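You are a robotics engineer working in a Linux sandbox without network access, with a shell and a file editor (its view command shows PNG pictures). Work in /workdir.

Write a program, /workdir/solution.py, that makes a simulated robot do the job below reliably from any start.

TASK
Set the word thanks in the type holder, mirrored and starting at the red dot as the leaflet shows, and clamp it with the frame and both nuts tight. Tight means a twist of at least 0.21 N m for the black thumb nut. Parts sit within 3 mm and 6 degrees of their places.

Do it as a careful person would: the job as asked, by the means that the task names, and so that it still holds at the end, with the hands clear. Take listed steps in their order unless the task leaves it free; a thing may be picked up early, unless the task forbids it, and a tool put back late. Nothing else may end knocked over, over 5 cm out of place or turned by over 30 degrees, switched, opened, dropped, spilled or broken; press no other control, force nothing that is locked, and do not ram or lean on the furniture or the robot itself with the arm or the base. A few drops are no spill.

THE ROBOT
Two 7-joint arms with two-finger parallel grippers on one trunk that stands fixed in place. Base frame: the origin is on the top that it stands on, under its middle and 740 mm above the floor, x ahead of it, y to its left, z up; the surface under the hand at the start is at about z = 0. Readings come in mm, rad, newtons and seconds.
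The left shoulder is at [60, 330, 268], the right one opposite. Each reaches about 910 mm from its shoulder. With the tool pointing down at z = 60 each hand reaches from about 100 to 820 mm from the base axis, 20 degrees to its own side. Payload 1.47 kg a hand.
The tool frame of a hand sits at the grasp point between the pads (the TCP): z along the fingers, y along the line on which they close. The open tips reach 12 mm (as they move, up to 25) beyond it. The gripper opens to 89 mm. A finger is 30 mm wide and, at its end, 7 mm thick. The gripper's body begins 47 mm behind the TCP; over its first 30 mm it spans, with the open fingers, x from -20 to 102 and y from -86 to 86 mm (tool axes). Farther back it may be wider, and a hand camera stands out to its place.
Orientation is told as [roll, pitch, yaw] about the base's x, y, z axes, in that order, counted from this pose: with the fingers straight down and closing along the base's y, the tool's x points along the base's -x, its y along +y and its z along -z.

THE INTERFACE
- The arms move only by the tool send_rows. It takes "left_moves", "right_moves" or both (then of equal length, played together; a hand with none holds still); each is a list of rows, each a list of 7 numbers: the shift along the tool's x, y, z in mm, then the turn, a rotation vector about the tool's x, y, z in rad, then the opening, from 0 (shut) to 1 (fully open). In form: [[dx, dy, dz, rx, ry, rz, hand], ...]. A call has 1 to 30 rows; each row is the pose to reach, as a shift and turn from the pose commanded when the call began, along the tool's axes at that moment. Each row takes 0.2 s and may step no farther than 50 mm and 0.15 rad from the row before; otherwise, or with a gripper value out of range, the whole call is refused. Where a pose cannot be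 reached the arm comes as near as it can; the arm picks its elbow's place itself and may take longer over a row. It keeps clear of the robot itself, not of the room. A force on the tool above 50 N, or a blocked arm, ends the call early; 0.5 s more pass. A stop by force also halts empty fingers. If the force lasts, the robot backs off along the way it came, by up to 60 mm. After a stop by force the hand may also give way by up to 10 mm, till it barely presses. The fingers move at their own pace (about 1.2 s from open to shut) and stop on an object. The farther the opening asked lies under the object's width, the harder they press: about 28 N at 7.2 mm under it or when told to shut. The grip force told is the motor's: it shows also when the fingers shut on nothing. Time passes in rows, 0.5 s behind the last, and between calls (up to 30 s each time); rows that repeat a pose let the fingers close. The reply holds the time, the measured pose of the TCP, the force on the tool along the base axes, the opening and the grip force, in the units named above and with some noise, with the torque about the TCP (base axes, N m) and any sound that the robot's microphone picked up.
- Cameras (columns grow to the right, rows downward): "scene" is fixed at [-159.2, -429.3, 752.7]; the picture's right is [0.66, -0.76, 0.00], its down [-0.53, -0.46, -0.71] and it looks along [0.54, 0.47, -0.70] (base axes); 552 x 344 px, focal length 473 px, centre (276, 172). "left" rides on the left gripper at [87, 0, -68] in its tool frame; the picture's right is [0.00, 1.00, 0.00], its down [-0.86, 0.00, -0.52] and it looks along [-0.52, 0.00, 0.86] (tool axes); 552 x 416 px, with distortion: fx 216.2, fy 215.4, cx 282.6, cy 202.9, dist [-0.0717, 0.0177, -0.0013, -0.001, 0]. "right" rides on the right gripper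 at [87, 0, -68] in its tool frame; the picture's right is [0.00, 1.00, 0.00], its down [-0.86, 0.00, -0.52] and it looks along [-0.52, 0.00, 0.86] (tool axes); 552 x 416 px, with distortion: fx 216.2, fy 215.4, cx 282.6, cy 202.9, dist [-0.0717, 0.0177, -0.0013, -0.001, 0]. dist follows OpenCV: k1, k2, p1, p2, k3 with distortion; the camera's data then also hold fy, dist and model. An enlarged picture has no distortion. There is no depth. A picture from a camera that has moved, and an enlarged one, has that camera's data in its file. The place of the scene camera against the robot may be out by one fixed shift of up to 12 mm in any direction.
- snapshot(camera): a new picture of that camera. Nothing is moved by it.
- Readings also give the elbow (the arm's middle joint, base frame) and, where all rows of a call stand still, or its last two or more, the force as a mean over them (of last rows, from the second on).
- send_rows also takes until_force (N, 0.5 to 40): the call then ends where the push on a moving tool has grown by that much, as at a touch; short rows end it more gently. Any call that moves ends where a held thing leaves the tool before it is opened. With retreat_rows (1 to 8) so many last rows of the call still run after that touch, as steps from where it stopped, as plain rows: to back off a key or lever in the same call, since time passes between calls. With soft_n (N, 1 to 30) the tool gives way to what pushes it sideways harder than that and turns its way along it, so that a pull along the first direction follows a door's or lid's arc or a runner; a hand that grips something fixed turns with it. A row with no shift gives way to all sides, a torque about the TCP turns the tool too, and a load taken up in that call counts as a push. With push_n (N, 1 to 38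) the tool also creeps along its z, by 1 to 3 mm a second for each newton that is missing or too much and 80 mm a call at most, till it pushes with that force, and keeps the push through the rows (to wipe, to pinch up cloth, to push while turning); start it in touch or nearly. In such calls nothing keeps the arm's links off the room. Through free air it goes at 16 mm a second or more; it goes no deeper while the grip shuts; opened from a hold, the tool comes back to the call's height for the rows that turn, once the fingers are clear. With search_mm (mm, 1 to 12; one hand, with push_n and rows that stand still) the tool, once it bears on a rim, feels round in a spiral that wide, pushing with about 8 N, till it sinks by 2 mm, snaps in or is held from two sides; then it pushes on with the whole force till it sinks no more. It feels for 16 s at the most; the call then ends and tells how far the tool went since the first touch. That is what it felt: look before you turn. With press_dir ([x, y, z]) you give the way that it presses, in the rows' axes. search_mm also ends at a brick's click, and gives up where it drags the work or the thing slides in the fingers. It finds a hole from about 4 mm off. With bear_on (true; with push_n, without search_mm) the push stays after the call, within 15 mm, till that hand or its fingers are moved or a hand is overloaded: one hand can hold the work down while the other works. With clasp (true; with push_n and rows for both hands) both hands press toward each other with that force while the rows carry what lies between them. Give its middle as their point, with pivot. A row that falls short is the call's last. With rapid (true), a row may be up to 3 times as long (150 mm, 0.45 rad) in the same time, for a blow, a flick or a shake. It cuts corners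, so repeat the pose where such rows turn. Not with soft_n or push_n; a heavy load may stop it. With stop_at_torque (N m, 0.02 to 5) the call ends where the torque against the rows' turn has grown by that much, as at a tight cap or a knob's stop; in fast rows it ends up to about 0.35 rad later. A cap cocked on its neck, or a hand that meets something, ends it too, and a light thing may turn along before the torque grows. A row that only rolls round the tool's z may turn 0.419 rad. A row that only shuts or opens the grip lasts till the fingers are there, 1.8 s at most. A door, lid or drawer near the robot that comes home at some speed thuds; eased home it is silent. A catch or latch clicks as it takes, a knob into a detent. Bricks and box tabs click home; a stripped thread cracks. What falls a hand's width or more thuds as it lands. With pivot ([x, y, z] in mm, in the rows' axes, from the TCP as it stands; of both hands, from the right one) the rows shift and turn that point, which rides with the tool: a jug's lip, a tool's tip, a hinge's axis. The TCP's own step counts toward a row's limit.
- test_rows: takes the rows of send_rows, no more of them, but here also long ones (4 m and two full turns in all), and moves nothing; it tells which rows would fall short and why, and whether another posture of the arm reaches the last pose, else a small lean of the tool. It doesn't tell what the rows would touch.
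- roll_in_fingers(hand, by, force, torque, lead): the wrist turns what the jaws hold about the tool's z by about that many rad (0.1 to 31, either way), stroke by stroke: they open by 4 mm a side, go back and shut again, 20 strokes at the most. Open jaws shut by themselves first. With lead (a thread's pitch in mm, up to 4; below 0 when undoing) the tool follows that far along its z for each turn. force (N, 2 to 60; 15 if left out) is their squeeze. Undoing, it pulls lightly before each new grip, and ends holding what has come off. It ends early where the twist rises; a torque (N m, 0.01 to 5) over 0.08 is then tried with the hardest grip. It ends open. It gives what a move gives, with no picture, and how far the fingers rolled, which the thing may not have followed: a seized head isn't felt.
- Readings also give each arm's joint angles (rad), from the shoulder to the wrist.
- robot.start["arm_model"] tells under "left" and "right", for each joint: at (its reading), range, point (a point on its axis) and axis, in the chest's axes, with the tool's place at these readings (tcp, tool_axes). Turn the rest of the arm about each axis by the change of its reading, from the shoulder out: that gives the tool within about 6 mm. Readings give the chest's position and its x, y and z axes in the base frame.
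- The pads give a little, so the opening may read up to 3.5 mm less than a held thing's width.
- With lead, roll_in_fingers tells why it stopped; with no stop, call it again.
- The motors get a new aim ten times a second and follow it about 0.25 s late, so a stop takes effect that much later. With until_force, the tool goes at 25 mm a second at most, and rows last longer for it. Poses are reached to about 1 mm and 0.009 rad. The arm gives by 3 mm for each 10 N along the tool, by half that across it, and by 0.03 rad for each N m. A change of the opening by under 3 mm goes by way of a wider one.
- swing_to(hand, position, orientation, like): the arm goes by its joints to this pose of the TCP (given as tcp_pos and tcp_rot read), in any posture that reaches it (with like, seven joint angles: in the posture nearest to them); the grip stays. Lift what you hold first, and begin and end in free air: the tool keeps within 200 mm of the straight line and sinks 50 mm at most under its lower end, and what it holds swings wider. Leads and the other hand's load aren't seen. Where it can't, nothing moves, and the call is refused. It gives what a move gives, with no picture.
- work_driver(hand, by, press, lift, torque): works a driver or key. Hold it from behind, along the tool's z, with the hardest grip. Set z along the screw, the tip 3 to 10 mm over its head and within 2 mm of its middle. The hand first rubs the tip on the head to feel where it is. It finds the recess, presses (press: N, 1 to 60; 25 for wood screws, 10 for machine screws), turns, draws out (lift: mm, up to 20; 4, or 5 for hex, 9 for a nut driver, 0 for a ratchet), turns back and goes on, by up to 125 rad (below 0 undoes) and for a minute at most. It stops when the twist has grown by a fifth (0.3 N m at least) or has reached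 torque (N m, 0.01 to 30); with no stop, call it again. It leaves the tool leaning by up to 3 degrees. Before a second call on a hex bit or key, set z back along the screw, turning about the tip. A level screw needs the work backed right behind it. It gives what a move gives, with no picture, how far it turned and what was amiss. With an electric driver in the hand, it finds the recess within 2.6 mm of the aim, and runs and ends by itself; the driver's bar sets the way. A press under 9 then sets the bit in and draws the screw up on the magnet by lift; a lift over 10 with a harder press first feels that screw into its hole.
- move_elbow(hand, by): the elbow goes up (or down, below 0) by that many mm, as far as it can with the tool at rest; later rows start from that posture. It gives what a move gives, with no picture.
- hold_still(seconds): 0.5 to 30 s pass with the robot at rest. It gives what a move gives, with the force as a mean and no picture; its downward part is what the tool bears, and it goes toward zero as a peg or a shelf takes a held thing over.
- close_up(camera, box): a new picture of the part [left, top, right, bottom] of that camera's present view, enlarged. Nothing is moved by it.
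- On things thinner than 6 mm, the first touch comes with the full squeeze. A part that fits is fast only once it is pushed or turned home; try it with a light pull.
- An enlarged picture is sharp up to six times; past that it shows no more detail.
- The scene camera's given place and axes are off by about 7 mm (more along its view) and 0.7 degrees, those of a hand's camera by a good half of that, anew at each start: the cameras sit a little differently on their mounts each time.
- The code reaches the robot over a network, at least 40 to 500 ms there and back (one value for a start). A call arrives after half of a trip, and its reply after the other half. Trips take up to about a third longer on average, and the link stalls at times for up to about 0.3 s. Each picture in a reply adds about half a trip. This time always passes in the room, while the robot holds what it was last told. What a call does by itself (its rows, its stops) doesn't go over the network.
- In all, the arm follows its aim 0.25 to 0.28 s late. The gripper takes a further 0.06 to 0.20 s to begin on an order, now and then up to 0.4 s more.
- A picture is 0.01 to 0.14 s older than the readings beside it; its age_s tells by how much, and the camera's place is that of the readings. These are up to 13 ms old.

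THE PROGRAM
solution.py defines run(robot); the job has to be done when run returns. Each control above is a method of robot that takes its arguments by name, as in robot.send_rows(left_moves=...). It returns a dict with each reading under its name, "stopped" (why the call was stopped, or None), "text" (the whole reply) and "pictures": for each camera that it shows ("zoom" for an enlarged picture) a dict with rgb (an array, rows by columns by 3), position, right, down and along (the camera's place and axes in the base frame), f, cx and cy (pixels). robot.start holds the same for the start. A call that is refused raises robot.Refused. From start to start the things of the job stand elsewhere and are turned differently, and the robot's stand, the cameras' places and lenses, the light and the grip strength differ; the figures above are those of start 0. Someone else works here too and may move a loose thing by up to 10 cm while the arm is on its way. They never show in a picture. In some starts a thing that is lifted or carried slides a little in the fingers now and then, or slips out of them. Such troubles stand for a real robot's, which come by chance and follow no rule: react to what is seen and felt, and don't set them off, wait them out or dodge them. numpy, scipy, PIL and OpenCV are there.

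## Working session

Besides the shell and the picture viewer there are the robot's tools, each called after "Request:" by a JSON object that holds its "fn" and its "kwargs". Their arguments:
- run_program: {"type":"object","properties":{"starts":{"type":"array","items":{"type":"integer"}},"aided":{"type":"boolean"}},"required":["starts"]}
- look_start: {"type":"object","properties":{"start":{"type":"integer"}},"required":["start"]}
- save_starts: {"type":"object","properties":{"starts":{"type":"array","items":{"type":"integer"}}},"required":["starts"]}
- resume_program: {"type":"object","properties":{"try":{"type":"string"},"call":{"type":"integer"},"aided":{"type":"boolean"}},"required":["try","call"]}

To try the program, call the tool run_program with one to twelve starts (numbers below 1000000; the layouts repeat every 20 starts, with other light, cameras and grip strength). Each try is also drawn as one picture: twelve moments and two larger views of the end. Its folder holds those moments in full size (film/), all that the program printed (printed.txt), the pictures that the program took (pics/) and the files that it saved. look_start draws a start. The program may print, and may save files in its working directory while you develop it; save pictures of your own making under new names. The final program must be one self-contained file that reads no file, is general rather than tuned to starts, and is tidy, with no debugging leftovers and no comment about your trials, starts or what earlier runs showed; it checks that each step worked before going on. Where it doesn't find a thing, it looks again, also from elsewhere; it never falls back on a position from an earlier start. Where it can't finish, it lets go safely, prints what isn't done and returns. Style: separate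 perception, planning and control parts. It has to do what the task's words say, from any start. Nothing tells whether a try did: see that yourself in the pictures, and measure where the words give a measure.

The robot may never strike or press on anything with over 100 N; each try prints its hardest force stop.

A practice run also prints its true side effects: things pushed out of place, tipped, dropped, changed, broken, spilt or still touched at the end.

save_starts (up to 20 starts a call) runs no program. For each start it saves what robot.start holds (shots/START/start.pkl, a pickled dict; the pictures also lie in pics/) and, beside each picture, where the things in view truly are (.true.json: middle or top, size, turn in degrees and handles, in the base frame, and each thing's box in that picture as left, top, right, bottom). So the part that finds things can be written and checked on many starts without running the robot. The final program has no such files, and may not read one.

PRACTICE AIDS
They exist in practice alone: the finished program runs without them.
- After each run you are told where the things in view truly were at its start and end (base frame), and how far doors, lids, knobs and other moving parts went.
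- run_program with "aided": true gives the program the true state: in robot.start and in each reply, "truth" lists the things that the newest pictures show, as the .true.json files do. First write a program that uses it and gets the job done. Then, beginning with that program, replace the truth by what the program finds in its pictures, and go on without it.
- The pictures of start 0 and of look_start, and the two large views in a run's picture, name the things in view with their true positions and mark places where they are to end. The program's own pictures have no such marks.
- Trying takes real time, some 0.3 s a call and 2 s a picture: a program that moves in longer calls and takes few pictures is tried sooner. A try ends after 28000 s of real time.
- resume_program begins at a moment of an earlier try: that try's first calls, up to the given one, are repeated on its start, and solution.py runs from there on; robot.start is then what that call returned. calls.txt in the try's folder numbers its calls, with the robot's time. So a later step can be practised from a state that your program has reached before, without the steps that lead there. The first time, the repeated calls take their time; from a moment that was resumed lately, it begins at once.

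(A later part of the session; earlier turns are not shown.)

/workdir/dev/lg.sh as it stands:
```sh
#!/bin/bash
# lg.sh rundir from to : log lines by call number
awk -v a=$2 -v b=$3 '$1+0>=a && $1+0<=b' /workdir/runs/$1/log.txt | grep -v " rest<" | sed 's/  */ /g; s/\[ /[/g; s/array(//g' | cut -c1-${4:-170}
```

Request:
{"fn": "run_program", "kwargs": {"starts": [120,121,122,123,124,128,129,130,131,136,138,139]}}

```text
start 120: the program ran to its end; ended at 1021 s after 577 calls; force stops 0; side effects: none; picture: runs/046_start120/film.png
truly, at the start (base frame, mm): type holder middle [322.0, 4.0, 30.0], turned -88.0 degrees; letter t type middle [357.0, 155.0, 25.0], turned 7.0 degrees; letter h type middle [266.0, -173.0, 25.0], turned 129.0 degrees; letter a type middle [288.0, 214.0, 25.0], turned 137.0 degrees; letter n type middle [331.0, -203.0, 25.0], turned 18.0 degrees; letter k type middle [422.0, 245.0, 25.0], turned -11.0 degrees; letter s type middle [221.0, 236.0, 25.0], turned -110.0 degrees; blue clamp frame middle [447.0, 8.0, 21.0], turned -88.0 degrees; black thumb nut middle [398.0, -148.0, 15.0], turned 16.0 degrees; black thumb nut middle [408.0, -269.0, 15.0], turned -13.0 degrees; leaflet middle [639.0, -3.0, 133.0], turned -90.0 degrees; type project board middle [362.0, 5.0, 9.0], turned -88.0 degrees
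truly, at the end (base frame, mm): type holder middle [321.0, 4.0, 30.0], turned -88.0 degrees; letter t type middle [322.0, -49.0, 37.0], turned -88.0 degrees; letter h type middle [321.0, -28.0, 37.0], turned 92.0 degrees; letter a type middle [321.0, -5.0, 37.0], turned -88.0 degrees; letter n type middle [321.0, 17.0, 37.0], turned 92.0 degrees; letter k type middle [319.0, 37.0, 37.0], turned -88.0 degrees; letter s type middle [319.0, 55.0, 37.0], turned -88.0 degrees; blue clamp frame middle [321.0, 4.0, 34.0], turned -88.0 degrees; black thumb nut middle [324.0, -96.0, 44.0], turned -3.0 degrees; black thumb nut middle [317.0, 104.0, 44.0], turned -38.0 degrees
Setback: the nut is no longer where it was.
Setback: the nut does not sit in its place.
The word is set and clamped.

start 121: the program ran to its end; ended at 1008 s after 564 calls; force stops 0; side effects: none; picture: runs/046_start121/film.png
truly, at the start (base frame, mm): type holder middle [286.0, -45.0, 30.0], turned 88.0 degrees; letter t type middle [419.0, 144.0, 25.0], turned -55.0 degrees; letter h type middle [327.0, -211.0, 25.0], turned 117.0 degrees; letter a type middle [282.0, 119.0, 25.0], turned 19.0 degrees; letter n type middle [228.0, -243.0, 25.0], turned 13.0 degrees; letter k type middle [381.0, 363.0, 17.0], turned -121.0 degrees; letter s type middle [231.0, 275.0, 25.0], turned 152.0 degrees; blue clamp frame middle [455.0, -10.0, 21.0], turned -90.0 degrees; black thumb nut middle [379.0, -88.0, 15.0], turned 99.0 degrees; black thumb nut middle [412.0, -230.0, 15.0], turned 166.0 degrees; type project board middle [370.0, -10.0, 9.0], turned -90.0 degrees; leaflet middle [638.0, 77.0, 133.0], turned -92.0 degrees
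truly, at the end (base frame, mm): type holder middle [285.0, -44.0, 30.0], turned 88.0 degrees; letter t type middle [287.0, 8.0, 37.0], turned 88.0 degrees; letter h type middle [286.0, -13.0, 37.0], turned 88.0 degrees; letter a type middle [285.0, -36.0, 37.0], turned 88.0 degrees; letter n type middle [284.0, -58.0, 37.0], turned -92.0 degrees; letter k type middle [283.0, -78.0, 37.0], turned 88.0 degrees; letter s type middle [283.0, -96.0, 37.0], turned 87.0 degrees; blue clamp frame middle [284.0, -44.0, 34.0], turned 88.0 degrees; black thumb nut middle [281.0, -144.0, 44.0], turned 82.0 degrees; black thumb nut middle [289.0, 56.0, 44.0], turned -160.0 degrees
The word is set and clamped.

start 122: the program ran to its end; ended at 553 s after 374 calls; force stops 0; side effects: none; picture: runs/046_start122/film.png
truly, at the start (base frame, mm): type holder middle [345.0, -24.0, 30.0], turned -95.0 degrees; letter t type middle [409.0, 141.0, 25.0], turned -63.0 degrees; letter h type middle [256.0, -187.0, 25.0], turned 69.0 degrees; letter a type middle [260.0, 213.0, 25.0], turned -149.0 degrees; letter n type middle [233.0, -286.0, 25.0], turned 36.0 degrees; letter k type middle [392.0, 263.0, 25.0], turned 35.0 degrees; letter s type middle [353.0, 327.0, 17.0], turned 153.0 degrees; blue clamp frame middle [455.0, -10.0, 21.0], turned -90.0 degrees; black thumb nut middle [432.0, -195.0, 15.0], turned -155.0 degrees; black thumb nut middle [397.0, -320.0, 11.0], turned -2.0 degrees; type project board middle [370.0, -10.0, 9.0], turned -90.0 degrees; leaflet middle [635.0, -10.0, 133.0], turned -90.0 degrees
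truly, at the end (base frame, mm): type holder middle [345.0, -24.0, 30.0], turned -95.0 degrees; letter t type middle [341.0, -77.0, 37.0], turned -95.0 degrees; letter h type middle [342.0, -56.0, 37.0], turned 85.0 degrees; letter a type middle [344.0, -32.0, 37.0], turned -95.0 degrees; letter n type middle [346.0, -10.0, 37.0], turned 86.0 degrees; letter k type middle [347.0, 10.0, 37.0], turned -94.0 degrees; letter s type middle [349.0, 28.0, 37.0], turned -94.0 degrees; blue clamp frame middle [389.0, -24.0, 18.0], turned -95.0 degrees; black thumb nut middle [432.0, -195.0, 15.0], turned -155.0 degrees; black thumb nut middle [397.0, -320.0, 11.0], turned -2.0 degrees
Setback: the letter H is no longer where it was.
Setback: the letter H has slipped out of the fingers.
Setback: the frame has slipped out of the fingers.
Setback: no hand can reach the frame where it is.
Setback: no hand can reach the frame where it is.
Setback: no hand can reach the frame where it is.
Not done: the frame is not in its place; the nut is not in its place; the nut is not in it

start 123: the program ran to its end; ended at 1204 s after 705 calls; force stops 0; side effects: none; picture: runs/046_start123/film.png
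truly, at the start (base frame, mm): type holder middle [230.0, -10.0, 30.0], turned -90.0 degrees; letter t type middle [281.0, 154.0, 25.0], turned -48.0 degrees; letter h type middle [254.0, -197.0, 25.0], turned -131.0 degrees; letter a type middle [136.0, 112.0, 25.0], turned -57.0 degrees; letter n type middle [206.0, -339.0, 11.0], turned -76.0 degrees; letter k type middle [287.0, 261.0, 25.0], turned 37.0 degrees; letter s type middle [193.0, 227.0, 25.0], turned -22.0 degrees; blue clamp frame middle [355.0, -10.0, 21.0], turned -90.0 degrees; black thumb nut middle [300.0, -195.0, 15.0], turned 90.0 degrees; black thumb nut middle [280.0, -387.0, 7.0], turned -124.0 degrees; leaflet middle [538.0, -53.0, 133.0], turned -89.0 degrees; type project board middle [270.0, -10.0, 9.0], turned -90.0 degrees
truly, at the end (base frame, mm): type holder middle [230.0, -9.0, 30.0], turned -90.0 degrees; letter t type middle [229.0, -62.0, 37.0], turned -90.0 degrees; letter h type middle [229.0, -41.0, 37.0], turned 90.0 degrees; letter a type middle [230.0, -18.0, 37.0], turned -90.0 degrees; letter n type middle [230.0, 4.0, 37.0], turned -90.0 degrees; letter k type middle [229.0, 24.0, 37.0], turned -90.0 degrees; letter s type middle [229.0, 42.0, 37.0], turned 90.0 degrees; blue clamp frame middle [230.0, -8.0, 34.0], turned -90.0 degrees; black thumb nut middle [230.0, -109.0, 44.0], turned 115.0 degrees; black thumb nut middle [230.0, 91.0, 44.0], turned -5.0 degrees
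Setback: the frame has slipped out of the fingers.
Setback: the right hand's move ended early (stopped in row 1 (right hand): the held thing 
Setback: the frame has slipped out of the fingers.
The word is set and clamped.

start 124: the program ran to its end; ended at 1090 s after 629 calls; force stops 0; side effects: none; picture: runs/046_start124/film.png
truly, at the start (base frame, mm): type holder middle [379.0, -21.0, 30.0], turned 93.0 degrees; letter t type middle [431.0, 133.0, 25.0], turned -53.0 degrees; letter h type middle [243.0, -215.0, 25.0], turned -27.0 degrees; letter a type middle [274.0, 74.0, 25.0], turned -103.0 degrees; letter n type middle [235.0, -275.0, 25.0], turned -114.0 degrees; letter k type middle [395.0, 186.0, 25.0], turned -29.0 degrees; letter s type middle [281.0, 239.0, 25.0], turned -131.0 degrees; blue clamp frame middle [459.0, -14.0, 21.0], turned -90.0 degrees; black thumb nut middle [433.0, -214.0, 15.0], turned 166.0 degrees; black thumb nut middle [416.0, -387.0, 7.0], turned 99.0 degrees; type project board middle [374.0, -14.0, 9.0], turned -90.0 degrees; leaflet middle [641.0, -1.0, 133.0], turned -90.0 degrees
truly, at the end (base frame, mm): type holder middle [379.0, -21.0, 30.0], turned 93.0 degrees; letter t type middle [376.0, 32.0, 37.0], turned 93.0 degrees; letter h type middle [377.0, 11.0, 37.0], turned -87.0 degrees; letter a type middle [379.0, -13.0, 37.0], turned 93.0 degrees; letter n type middle [379.0, -34.0, 37.0], turned 93.0 degrees; letter k type middle [381.0, -54.0, 37.0], turned 93.0 degrees; letter s type middle [381.0, -73.0, 37.0], turned 93.0 degrees; blue clamp frame middle [379.0, -21.0, 34.0], turned -87.0 degrees; black thumb nut middle [374.0, 79.0, 44.0], turned -154.0 degrees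; black thumb nut middle [384.0, -121.0, 44.0], turned 177.0 degrees
Setback: the letter H has slipped out of the fingers.
Setback: the letter A is no longer where it was.
The word is set and clamped.

start 128: the program ran to its end; ended at 1256 s after 713 calls; force stops 0; side effects: none; picture: runs/046_start128/film.png
truly, at the start (base frame, mm): type holder middle [289.0, 126.0, 30.0], turned 117.0 degrees; letter t type middle [328.0, 288.0, 25.0], turned 19.0 degrees; letter h type middle [281.0, -37.0, 25.0], turned 86.0 degrees; letter a type middle [277.0, 291.0, 25.0], turned 28.0 degrees; letter n type middle [176.0, -251.0, 17.0], turned -105.0 degrees; letter k type middle [403.0, 332.0, 25.0], turned 81.0 degrees; letter s type middle [279.0, 375.0, 25.0], turned -157.0 degrees; blue clamp frame middle [453.0, 104.0, 21.0], turned -89.0 degrees; black thumb nut middle [405.0, -116.0, 15.0], turned 40.0 degrees; black thumb nut middle [337.0, -266.0, 7.0], turned -118.0 degrees; leaflet middle [640.0, 63.0, 133.0], turned -89.0 degrees; type project board middle [368.0, 104.0, 9.0], turned -89.0 degrees
truly, at the end (base frame, mm): type holder middle [288.0, 125.0, 30.0], turned 117.0 degrees; letter t type middle [265.0, 173.0, 37.0], turned 117.0 degrees; letter h type middle [274.0, 154.0, 37.0], turned 117.0 degrees; letter a type middle [284.0, 133.0, 37.0], turned 117.0 degrees; letter k type middle [304.0, 96.0, 37.0], turned 117.0 degrees; letter s type middle [312.0, 80.0, 37.0], turned 117.0 degrees; blue clamp frame middle [288.0, 126.0, 34.0], turned -63.0 degrees; black thumb nut middle [243.0, 215.0, 44.0], turned 23.0 degrees; black thumb nut middle [334.0, 36.0, 44.0], turned -69.0 degrees
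The word is set and clamped.

start 129: the program ran to its end; ended at 958 s after 530 calls; force stops 0; side effects: none; picture: runs/046_start129/film.png
truly, at the start (base frame, mm): type holder middle [211.0, -2.0, 27.0], turned -93.0 degrees; letter t type middle [399.0, 126.0, 25.0], turned -73.0 degrees; letter h type middle [363.0, -256.0, 25.0], turned 162.0 degrees; letter a type middle [323.0, 202.0, 25.0], turned -104.0 degrees; letter n type middle [288.0, -289.0, 25.0], turned 170.0 degrees; letter k type middle [388.0, 262.0, 25.0], turned 31.0 degrees; letter s type middle [310.0, 287.0, 25.0], turned -74.0 degrees; blue clamp frame middle [455.0, -10.0, 21.0], turned -90.0 degrees; black thumb nut middle [381.0, -145.0, 15.0], turned -105.0 degrees; black thumb nut middle [422.0, -302.0, 15.0], turned -75.0 degrees; type project board middle [370.0, -10.0, 9.0], turned -90.0 degrees; leaflet middle [635.0, 23.0, 133.0], turned -89.0 degrees
truly, at the end (base frame, mm): type holder middle [208.0, -1.0, 27.0], turned -92.0 degrees; letter t type middle [205.0, -54.0, 34.0], turned -92.0 degrees; letter h type middle [206.0, -33.0, 34.0], turned -92.0 degrees; letter a type middle [206.0, -10.0, 34.0], turned -92.0 degrees; letter n type middle [207.0, 12.0, 34.0], turned -92.0 degrees; letter k type middle [208.0, 32.0, 34.0], turned -92.0 degrees; letter s type middle [208.0, 51.0, 34.0], turned -92.0 degrees; blue clamp frame middle [208.0, -1.0, 32.0], turned -92.0 degrees; black thumb nut middle [209.0, 99.0, 41.0], turned -69.0 degrees; black thumb nut middle [203.0, -101.0, 41.0], turned 18.0 degrees
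Setback: the letter T is no longer where it was.
The word is set and clamped.

start 130: the program ran to its end; ended at 940 s after 546 calls; force stops 0; side effects: none; picture: runs/046_start130/film.png
truly, at the start (base frame, mm): type holder middle [280.0, 90.0, 30.0], turned -90.0 degrees; letter t type middle [316.0, 335.0, 25.0], turned -166.0 degrees; letter h type middle [205.0, -86.0, 25.0], turned 92.0 degrees; letter a type middle [248.0, 315.0, 25.0], turned 98.0 degrees; letter n type middle [248.0, -178.0, 25.0], turned -4.0 degrees; letter k type middle [386.0, 443.0, 17.0], turned -111.0 degrees; letter s type middle [212.0, 372.0, 25.0], turned -32.0 degrees; blue clamp frame middle [405.0, 90.0, 21.0], turned -90.0 degrees; black thumb nut middle [350.0, -35.0, 15.0], turned -70.0 degrees; black thumb nut middle [373.0, -195.0, 15.0], turned 10.0 degrees; leaflet middle [584.0, 17.0, 133.0], turned -88.0 degrees; type project board middle [320.0, 90.0, 9.0], turned -90.0 degrees
truly, at the end (base frame, mm): type holder middle [280.0, 86.0, 30.0], turned -91.0 degrees; letter t type middle [280.0, 33.0, 37.0], turned -91.0 degrees; letter h type middle [280.0, 54.0, 37.0], turned -91.0 degrees; letter a type middle [280.0, 78.0, 37.0], turned -91.0 degrees; letter n type middle [280.0, 99.0, 37.0], turned 89.0 degrees; letter k type middle [281.0, 120.0, 37.0], turned -91.0 degrees; letter s type middle [281.0, 138.0, 37.0], turned -91.0 degrees; blue clamp frame middle [280.0, 85.0, 34.0], turned -91.0 degrees; black thumb nut middle [279.0, -14.0, 44.0], turned -66.0 degrees; black thumb nut middle [281.0, 186.0, 44.0], turned 53.0 degrees
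Setback: the letter A is no longer where it was.
The word is set and clamped.

start 131: the program ran to its end; ended at 904 s after 505 calls; force stops 0; side effects: none; picture: runs/046_start131/film.png
truly, at the start (base frame, mm): type holder middle [263.0, -63.0, 30.0], turned -136.0 degrees; letter t type middle [349.0, 184.0, 25.0], turned -145.0 degrees; letter h type middle [273.0, -205.0, 25.0], turned -136.0 degrees; letter a type middle [255.0, 135.0, 25.0], turned -77.0 degrees; letter n type middle [222.0, -244.0, 25.0], turned -24.0 degrees; letter k type middle [356.0, 319.0, 17.0], turned 15.0 degrees; letter s type middle [236.0, 208.0, 25.0], turned 164.0 degrees; blue clamp frame middle [441.0, -14.0, 21.0], turned -91.0 degrees; black thumb nut middle [383.0, -198.0, 15.0], turned 89.0 degrees; black thumb nut middle [407.0, -272.0, 15.0], turned 89.0 degrees; leaflet middle [631.0, 70.0, 133.0], turned -90.0 degrees; type project board middle [356.0, -13.0, 9.0], turned -91.0 degrees
truly, at the end (base frame, mm): type holder middle [263.0, -64.0, 30.0], turned -136.0 degrees; letter t type middle [225.0, -101.0, 37.0], turned -136.0 degrees; letter h type middle [240.0, -86.0, 37.0], turned -136.0 degrees; letter a type middle [257.0, -70.0, 37.0], turned -136.0 degrees; letter n type middle [273.0, -55.0, 37.0], turned 44.0 degrees; letter k type middle [287.0, -41.0, 37.0], turned -136.0 degrees; letter s type middle [301.0, -29.0, 37.0], turned -136.0 degrees; blue clamp frame middle [263.0, -65.0, 34.0], turned -136.0 degrees; black thumb nut middle [335.0, 4.0, 44.0], turned 69.0 degrees; black thumb nut middle [190.0, -133.0, 44.0], turned 73.0 degrees
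Setback: the letter A is no longer where it was.
The word is set and clamped.

start 136: the program ran to its end; ended at 1619 s after 961 calls; force stops 0; side effects: none; picture: runs/046_start136/film.png
truly, at the start (base frame, mm): type holder middle [306.0, -122.0, 30.0], turned -57.0 degrees; letter t type middle [400.0, 43.0, 25.0], turned 119.0 degrees; letter h type middle [295.0, -275.0, 25.0], turned 140.0 degrees; letter a type middle [267.0, 26.0, 25.0], turned 63.0 degrees; letter n type middle [239.0, -361.0, 25.0], turned 24.0 degrees; letter k type middle [376.0, 139.0, 25.0], turned 167.0 degrees; letter s type middle [338.0, 124.0, 25.0], turned 16.0 degrees; blue clamp frame middle [455.0, -110.0, 21.0], turned -90.0 degrees; black thumb nut middle [430.0, -267.0, 15.0], turned -139.0 degrees; black thumb nut middle [428.0, -420.0, 11.0], turned 32.0 degrees; leaflet middle [635.0, -110.0, 133.0], turned -90.0 degrees; type project board middle [370.0, -110.0, 9.0], turned -90.0 degrees
truly, at the end (base frame, mm): type holder middle [305.0, -121.0, 29.0], turned -57.0 degrees; letter t type middle [334.0, -165.0, 37.0], turned -56.0 degrees; letter h type middle [323.0, -148.0, 37.0], turned -56.0 degrees; letter a type middle [310.0, -128.0, 37.0], turned -56.0 degrees; letter n type middle [298.0, -110.0, 37.0], turned 124.0 degrees; letter k type middle [286.0, -93.0, 37.0], turned -57.0 degrees; letter s type middle [276.0, -77.0, 37.0], turned -56.0 degrees; blue clamp frame middle [305.0, -121.0, 34.0], turned -57.0 degrees; black thumb nut middle [360.0, -205.0, 44.0], turned -94.0 degrees; black thumb nut middle [251.0, -38.0, 44.0], turned -33.0 degrees
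Setback: the letter K has slipped out of the fingers.
Setback: the right hand's move ended early (stopped in row 1 (right hand): the held thing 
Setback: the nut does not sit in its place.
Setback: the holder is no longer where it was.
Setback: the holder is no longer where it was.
Setback: the nut has slipped out of the fingers.
The word is set and clamped.

start 138: the program ran to its end; ended at 1303 s after 720 calls; force stops 0; side effects: none; picture: runs/046_start138/film.png
truly, at the start (base frame, mm): type holder middle [220.0, -23.0, 30.0], turned 87.0 degrees; letter t type middle [290.0, 184.0, 25.0], turned -172.0 degrees; letter h type middle [177.0, -216.0, 25.0], turned 45.0 degrees; letter a type middle [183.0, 211.0, 25.0], turned -169.0 degrees; letter n type middle [227.0, -340.0, 17.0], turned 164.0 degrees; letter k type middle [288.0, 283.0, 25.0], turned 83.0 degrees; letter s type middle [97.0, 234.0, 8.0], turned -162.0 degrees; blue clamp frame middle [355.0, -10.0, 21.0], turned -90.0 degrees; black thumb nut middle [297.0, -154.0, 15.0], turned 147.0 degrees; black thumb nut middle [313.0, -244.0, 15.0], turned 108.0 degrees; leaflet middle [538.0, -62.0, 133.0], turned -89.0 degrees; type project board middle [270.0, -10.0, 9.0], turned -90.0 degrees
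truly, at the end (base frame, mm): type holder middle [219.0, -23.0, 30.0], turned 87.0 degrees; letter t type middle [222.0, 30.0, 37.0], turned 87.0 degrees; letter h type middle [221.0, 9.0, 37.0], turned -93.0 degrees; letter a type middle [219.0, -14.0, 37.0], turned 87.0 degrees; letter n type middle [218.0, -36.0, 37.0], turned 87.0 degrees; letter k type middle [217.0, -56.0, 37.0], turned 87.0 degrees; letter s type middle [216.0, -74.0, 37.0], turned 87.0 degrees; blue clamp frame middle [219.0, -22.0, 34.0], turned -93.0 degrees; black thumb nut middle [225.0, 77.0, 44.0], turned 171.0 degrees; black thumb nut middle [214.0, -122.0, 44.0], turned 32.0 degrees
Setback: no free way for the right hand.
The word is set and clamped.

start 139: the program ran to its end; ended at 1784 s after 1057 calls; force stops 0; side effects: none; picture: runs/046_start139/film.png
truly, at the start (base frame, mm): type holder middle [182.0, 84.0, 30.0], turned 50.0 degrees; letter t type middle [324.0, 294.0, 25.0], turned 125.0 degrees; letter h type middle [106.0, -69.0, 21.0], turned 117.0 degrees; letter a type middle [137.0, 229.0, 25.0], turned -58.0 degrees; letter n type middle [116.0, -154.0, 23.0], turned -100.0 degrees; letter k type middle [272.0, 363.0, 25.0], turned 102.0 degrees; letter s type middle [172.0, 349.0, 25.0], turned -171.0 degrees; blue clamp frame middle [355.0, 90.0, 21.0], turned -90.0 degrees; black thumb nut middle [265.0, -104.0, 15.0], turned 86.0 degrees; black thumb nut middle [241.0, -201.0, 15.0], turned 167.0 degrees; leaflet middle [542.0, 100.0, 133.0], turned -90.0 degrees; type project board middle [270.0, 90.0, 9.0], turned -90.0 degrees
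truly, at the end (base frame, mm): type holder middle [183.0, 85.0, 29.0], turned 49.0 degrees; letter t type middle [218.0, 125.0, 37.0], turned 49.0 degrees; letter h type middle [203.0, 109.0, 37.0], turned 49.0 degrees; letter a type middle [188.0, 92.0, 37.0], turned 49.0 degrees; letter n type middle [174.0, 75.0, 37.0], turned -131.0 degrees; letter k type middle [161.0, 60.0, 37.0], turned 49.0 degrees; letter s type middle [149.0, 46.0, 37.0], turned 49.0 degrees; blue clamp frame middle [183.0, 86.0, 34.0], turned -131.0 degrees; black thumb nut middle [248.0, 161.0, 44.0], turned 73.0 degrees; black thumb nut middle [118.0, 9.0, 44.0], turned 163.0 degrees
The word is set and clamped.
```

```bash
cd /workdir; dev/lg.sh 046_start122 290 400 190 | grep -vE "trim" | head -90; grep "TRUTH letter n" runs/046_start128/log.txt | tail -2; cat runs/046_start122/printed.txt; grep -n MOST_SET dev/z_debug.py
```

```text
290 410 set_gap<approach r [217.8 -517.7 220.3] F [0.1 -0.3 0.1] Tz -0.01 gap 54.6 0.1 
291 413 travel<approach r [300.5 -329.7 200.1] F [0.2 -0.2 -0.8] Tz -0.02 gap 54.6 0.0 [0. 2.8 1.6] 
292 415 travel<approach r [453.8 -9.7 111.9] F [-0.1 -0.7 0.2] Tz 0.04 gap 54.6 0.1 [0. 2.1 2.3] 
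294 SEE inspect frame 0.83 [455.2 -9.9 18. 0. 0. 90.1] tilt 0.0 cpu 0.3
295 419 feel<reach_in r [455. -10.1 69.5] F [0.2 0.5 0.3] Tz -0.02 gap 54.6 0.2 
297 SEE sees frame 0.84 moved [0.1 0. -0. ]
298 422 feel<reach_in r [455.1 -10.1 41.2] F [-0.3 -0.5 0. ] Tz 0.02 gap 54.6 0.0 
300 425 set_gap<pick r [455.3 -10. 41.6] F [-0.3 0.3 0.6] Tz -0.03 gap 44.1 27.7 
301 426 move<pick r [454.6 -9.6 64.8] F [-0.4 0.6 -0.9] Tz 0.01 gap 44.1 27.6 
302 430 follow<travel r [377.2 -17.2 101. ] F [0.2 -0.4 0.2] Tz 0.03 gap 43.1 0.4 
303 431 follow<travel r [364.2 -20. 99. ] F [-0.1 -0.5 0.1] Tz 0.01 gap 32.4 0.0 stopped in row 3 (right hand): the held thing left the tool
303 SETBACK the frame has slipped out of the fingers
304 432 move<let_go r [364.3 -20.1 144.8] F [0.5 0.1 0.1] Tz -0.02 gap 32.4 0.0 
305 435 travel<survey r [289.9 -200.3 299.5] F [0.5 0.1 0. ] Tz 0.01 gap 32.4 0.0 [-0. 2.4 1.9] 
306 436 set_gap<survey r [290.1 -200.2 299.6] F [0.6 0.8 0.3] Tz 0.05 gap 88.9 0.2 
307 440 travel<survey l [289.8 199.6 300.4] F [0.2 -0.2 0. ] Tz -0.02 gap 34.4 0.0 [-0. 2.4 1.9] 
308 442 set_gap<survey l [290.1 200.1 300.3] F [-0.8 -0.3 -0.1] Tz 0.02 gap 89.0 0.1 
313 SEE measure holder 0.75 [1.7 0.5 -0.1 -0. -0. 0.2] tilt 0.0 cpu 0.1
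314 SEE measure holder 0.84 [-0.2 0.2 -0.2 0. 0.1 0.1] tilt 0.1 cpu 0.1
315 SEE look_in_seat frame 0.09 [-4.3 3.9 24. 0. -0. -0.1] tilt 0.0 cpu 0.3
316 SEE look_in_seat frame 0.10 [5.7 3. 24. 0. 0. -0.3] tilt 0.0 cpu 0.2
317 SEE inspect frame 0.89 [378.5 -15.8 21.5 28.3 25.4 82.7] tilt 34.7 cpu 2.5
318 SEE find_small_things nut 0.85 [398.5 -317.3 4.3 25.3 -6.5 14. ] tilt 26.1 cpu 0.1
319 SEE find_small_things nut 0.88 [432.6 -194.9 7.7 -0. 0. 9.6] tilt 0.0 cpu 0.1
319 PLAN frame [379.9 -15.9 23.6] right cost 3.93 w 0 weak 0.00 tooltilt 15 ([386.3, -55. , 21.5]), 35) cpu 8.5
320 462 travel<park l [217.4 518. 220. ] F [0.1 0. -0.5] Tz -0.02 gap 89.0 0.0 [-0. 2.7 0.5] 
321 464 set_gap<approach r [290.2 -200.1 299.5] F [-0.1 -0.3 0.4] Tz 0.02 gap 9.2 0.1 
322 466 travel<approach r [406.7 -18.3 117.9] F [0.4 0.9 -0.1] Tz 0.01 gap 9.2 0.1 [0. 2. 2.2] 
324 SEE inspect frame 0.84 [378.3 -14.8 20.1 27.1 25. 82.7] tilt 33.6 cpu 0.3
325 469 set_gap<drag r [406.4 -18.6 118.1] F [-0.4 0.8 -0.1] Tz 0.02 gap 0.1 21.0 
326 471 move<drag r [387.8 -14.7 58. ] F [-0.2 0.1 -0.5] Tz 0.01 gap 0.1 21.1 
327 474 feel<drag r [388.1 -15.3 44.2] F [0.9 -0.2 0.6] Tz 0.0 gap 0.1 20.8 stopped in row 16 (right hand): touch
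328 478 press<drag r [395.7 -55.3 33.7] F [-1.4 1.6 3.5] Tz -0.01 gap 0.1 20.6 
329 480 move<drag r [411.9 -56.4 98.9] F [0.1 0. 0.7] Tz 0.03 gap 0.1 21.8 
331 SEE inspect frame 0.18 [388.9 -34.1 18.1 19.6 14.8 83.9] tilt 22.4 cpu 2.1
332 485 move<travel r [412.4 -56.6 108.5] F [-0.1 0.2 0. ] Tz 0.0 gap 0.1 20.9 
333 488 travel<survey r [299.9 -170.5 300. ] F [-0.5 -0.8 -0.6] Tz -0.02 gap 0.1 20.9 [0. 2.5 0.7] 
334 490 set_gap<survey r [300.1 -170.2 300.1] F [0.4 0. -0.5] Tz 0.0 gap 88.8 0.1 
335 494 travel<survey l [299.7 170. 300.2] F [-0.3 0.1 0.2] Tz -0.01 gap 89.0 0.1 [0. 2.5 0.7] 
340 SEE measure holder 0.82 [0.6 -1.1 0.1 -0.1 -0.1 0. ] tilt 0.1 cpu 0.1
341 SEE measure holder 0.80 [-0.1 0.1 0. 0. -0. 0.1] tilt 0.0 cpu 0.1
342 SEE look_in_seat frame 0.04 [-3.9 0.8 24.1 -0. -0. -0.1] tilt 0.0 cpu 0.2
343 SEE look_in_seat frame 0.00 [2.9 -2.5 24. -0. 0. -0.1] tilt 0.0 cpu 0.2
344 SEE inspect frame 0.81 [388.9 -24. 14.6 15.5 14.1 84.6] tilt 19.1 cpu 0.3
345 SEE find_small_things nut 0.84 [397.7 -317.1 4.6 27.2 -0.9 10.9] tilt 27.1 cpu 0.1
346 SEE find_small_things nut 0.87 [432.7 -195.2 7.9 -0. -0. 9.9] tilt 0.0 cpu 0.1
346 SETBACK no hand can reach the frame where it is
347 508 travel<survey l [289.9 160. 299.9] F [-0.2 -0.5 0.2] Tz 0.01 gap 89.0 0.0 [0. 2.4 -0.9] 
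348 512 travel<survey r [290.6 -160.4 300.2] F [-0.2 -0.2 -0.2] Tz 0.0 gap 88.8 0.1 [0. 2.4 -0.9] 
353 SEE measure holder 0.73 [-2.2 0.8 -0. 0.1 0.1 -0.2] tilt 0.1 cpu 0.1
354 SEE measure holder 0.77 [-0.9 0.7 0. 0.1 0.1 0. ] tilt 0.1 cpu 0.1
355 SEE look_in_seat frame 0.13 [-0.9 -3.6 24. -0. 0. -1.1] tilt 0.0 cpu 0.2
356 SEE look_in_seat frame 0.00 [-1.6 -2.3 24. -0. -0. 0.1] tilt 0.0 cpu 0.2
357 SEE inspect frame 0.94 [388.6 -24.4 15.3 15.3 14. 84.7] tilt 18.9 cpu 2.0
358 SEE find_small_things nut 0.85 [433. -195.5 7.8 -0. -0. 10.1] tilt 0.0 cpu 0.1
359 SEE find_small_things nut 0.82 [398.1 -317.4 4.5 27.8 -3.3 13.8] tilt 27.9 cpu 0.1
359 SETBACK no hand can reach the frame where it is
360 528 travel<survey l [270.1 170.5 300. ] F [-0.3 0.3 0.2] Tz 0.01 gap 89.0 0.1 [-0. 2.4 -2.4] 
361 531 travel<survey r [269.7 -169.5 300. ] F [0.8 0. -0.2] Tz 0.01 gap 88.8 0.1 [-0. 2.4 -2.4] 
366 SEE measure holder 0.77 [-0.4 1.3 -0.1 -0. -0. -0.2] tilt 0.0 cpu 0.1
367 SEE measure holder 0.82 [0.1 -0.1 -0. -0. -0.1 -0.1] tilt 0.1 cpu 0.1
368 SEE look_in_seat frame 0.04 [-2.8 -1.3 24. 0. -0. -0.2] tilt 0.0 cpu 0.2
369 SEE look_in_seat frame 0.00 [2.6 -2.6 24. 0. 0. 0. ] tilt 0.0 cpu 0.2
370 SEE inspect frame 0.95 [388.1 -24.5 16.2 15.9 14.1 84.8] tilt 19.3 cpu 0.3
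371 SEE find_small_things nut 0.83 [432.9 -195. 7.9 -0. 0. 9.8] tilt 0.0 cpu 0.1
372 SEE find_small_things nut 0.79 [398. -316.9 4.3 26. -2.8 8.7] tilt 26.1 cpu 0.1
372 SETBACK no hand can reach the frame where it is
373 547 travel<park l [217.6 517.8 220.4] F [-0.2 0.5 -0.5] Tz -0.02 gap 89.0 0.1 [0. 2.7 0.5] 
374 553 travel<park r [217.9 -518.1 219.7] F [0.4 0.9 0.7] Tz 0.01 gap 88.8 0.2 [0. 2.7 1.6] 
Setback: the letter H is no longer where it was.
Setback: the letter H has slipped out of the fingers.
Setback: the frame has slipped out of the fingers.
Setback: no hand can reach the frame where it is.
Setback: no hand can reach the frame where it is.
Setback: no hand can reach the frame where it is.
Not done: the frame is not in its place; the nut is not in its place; the nut is not in it
89:MOST_SETBACKS=4
```

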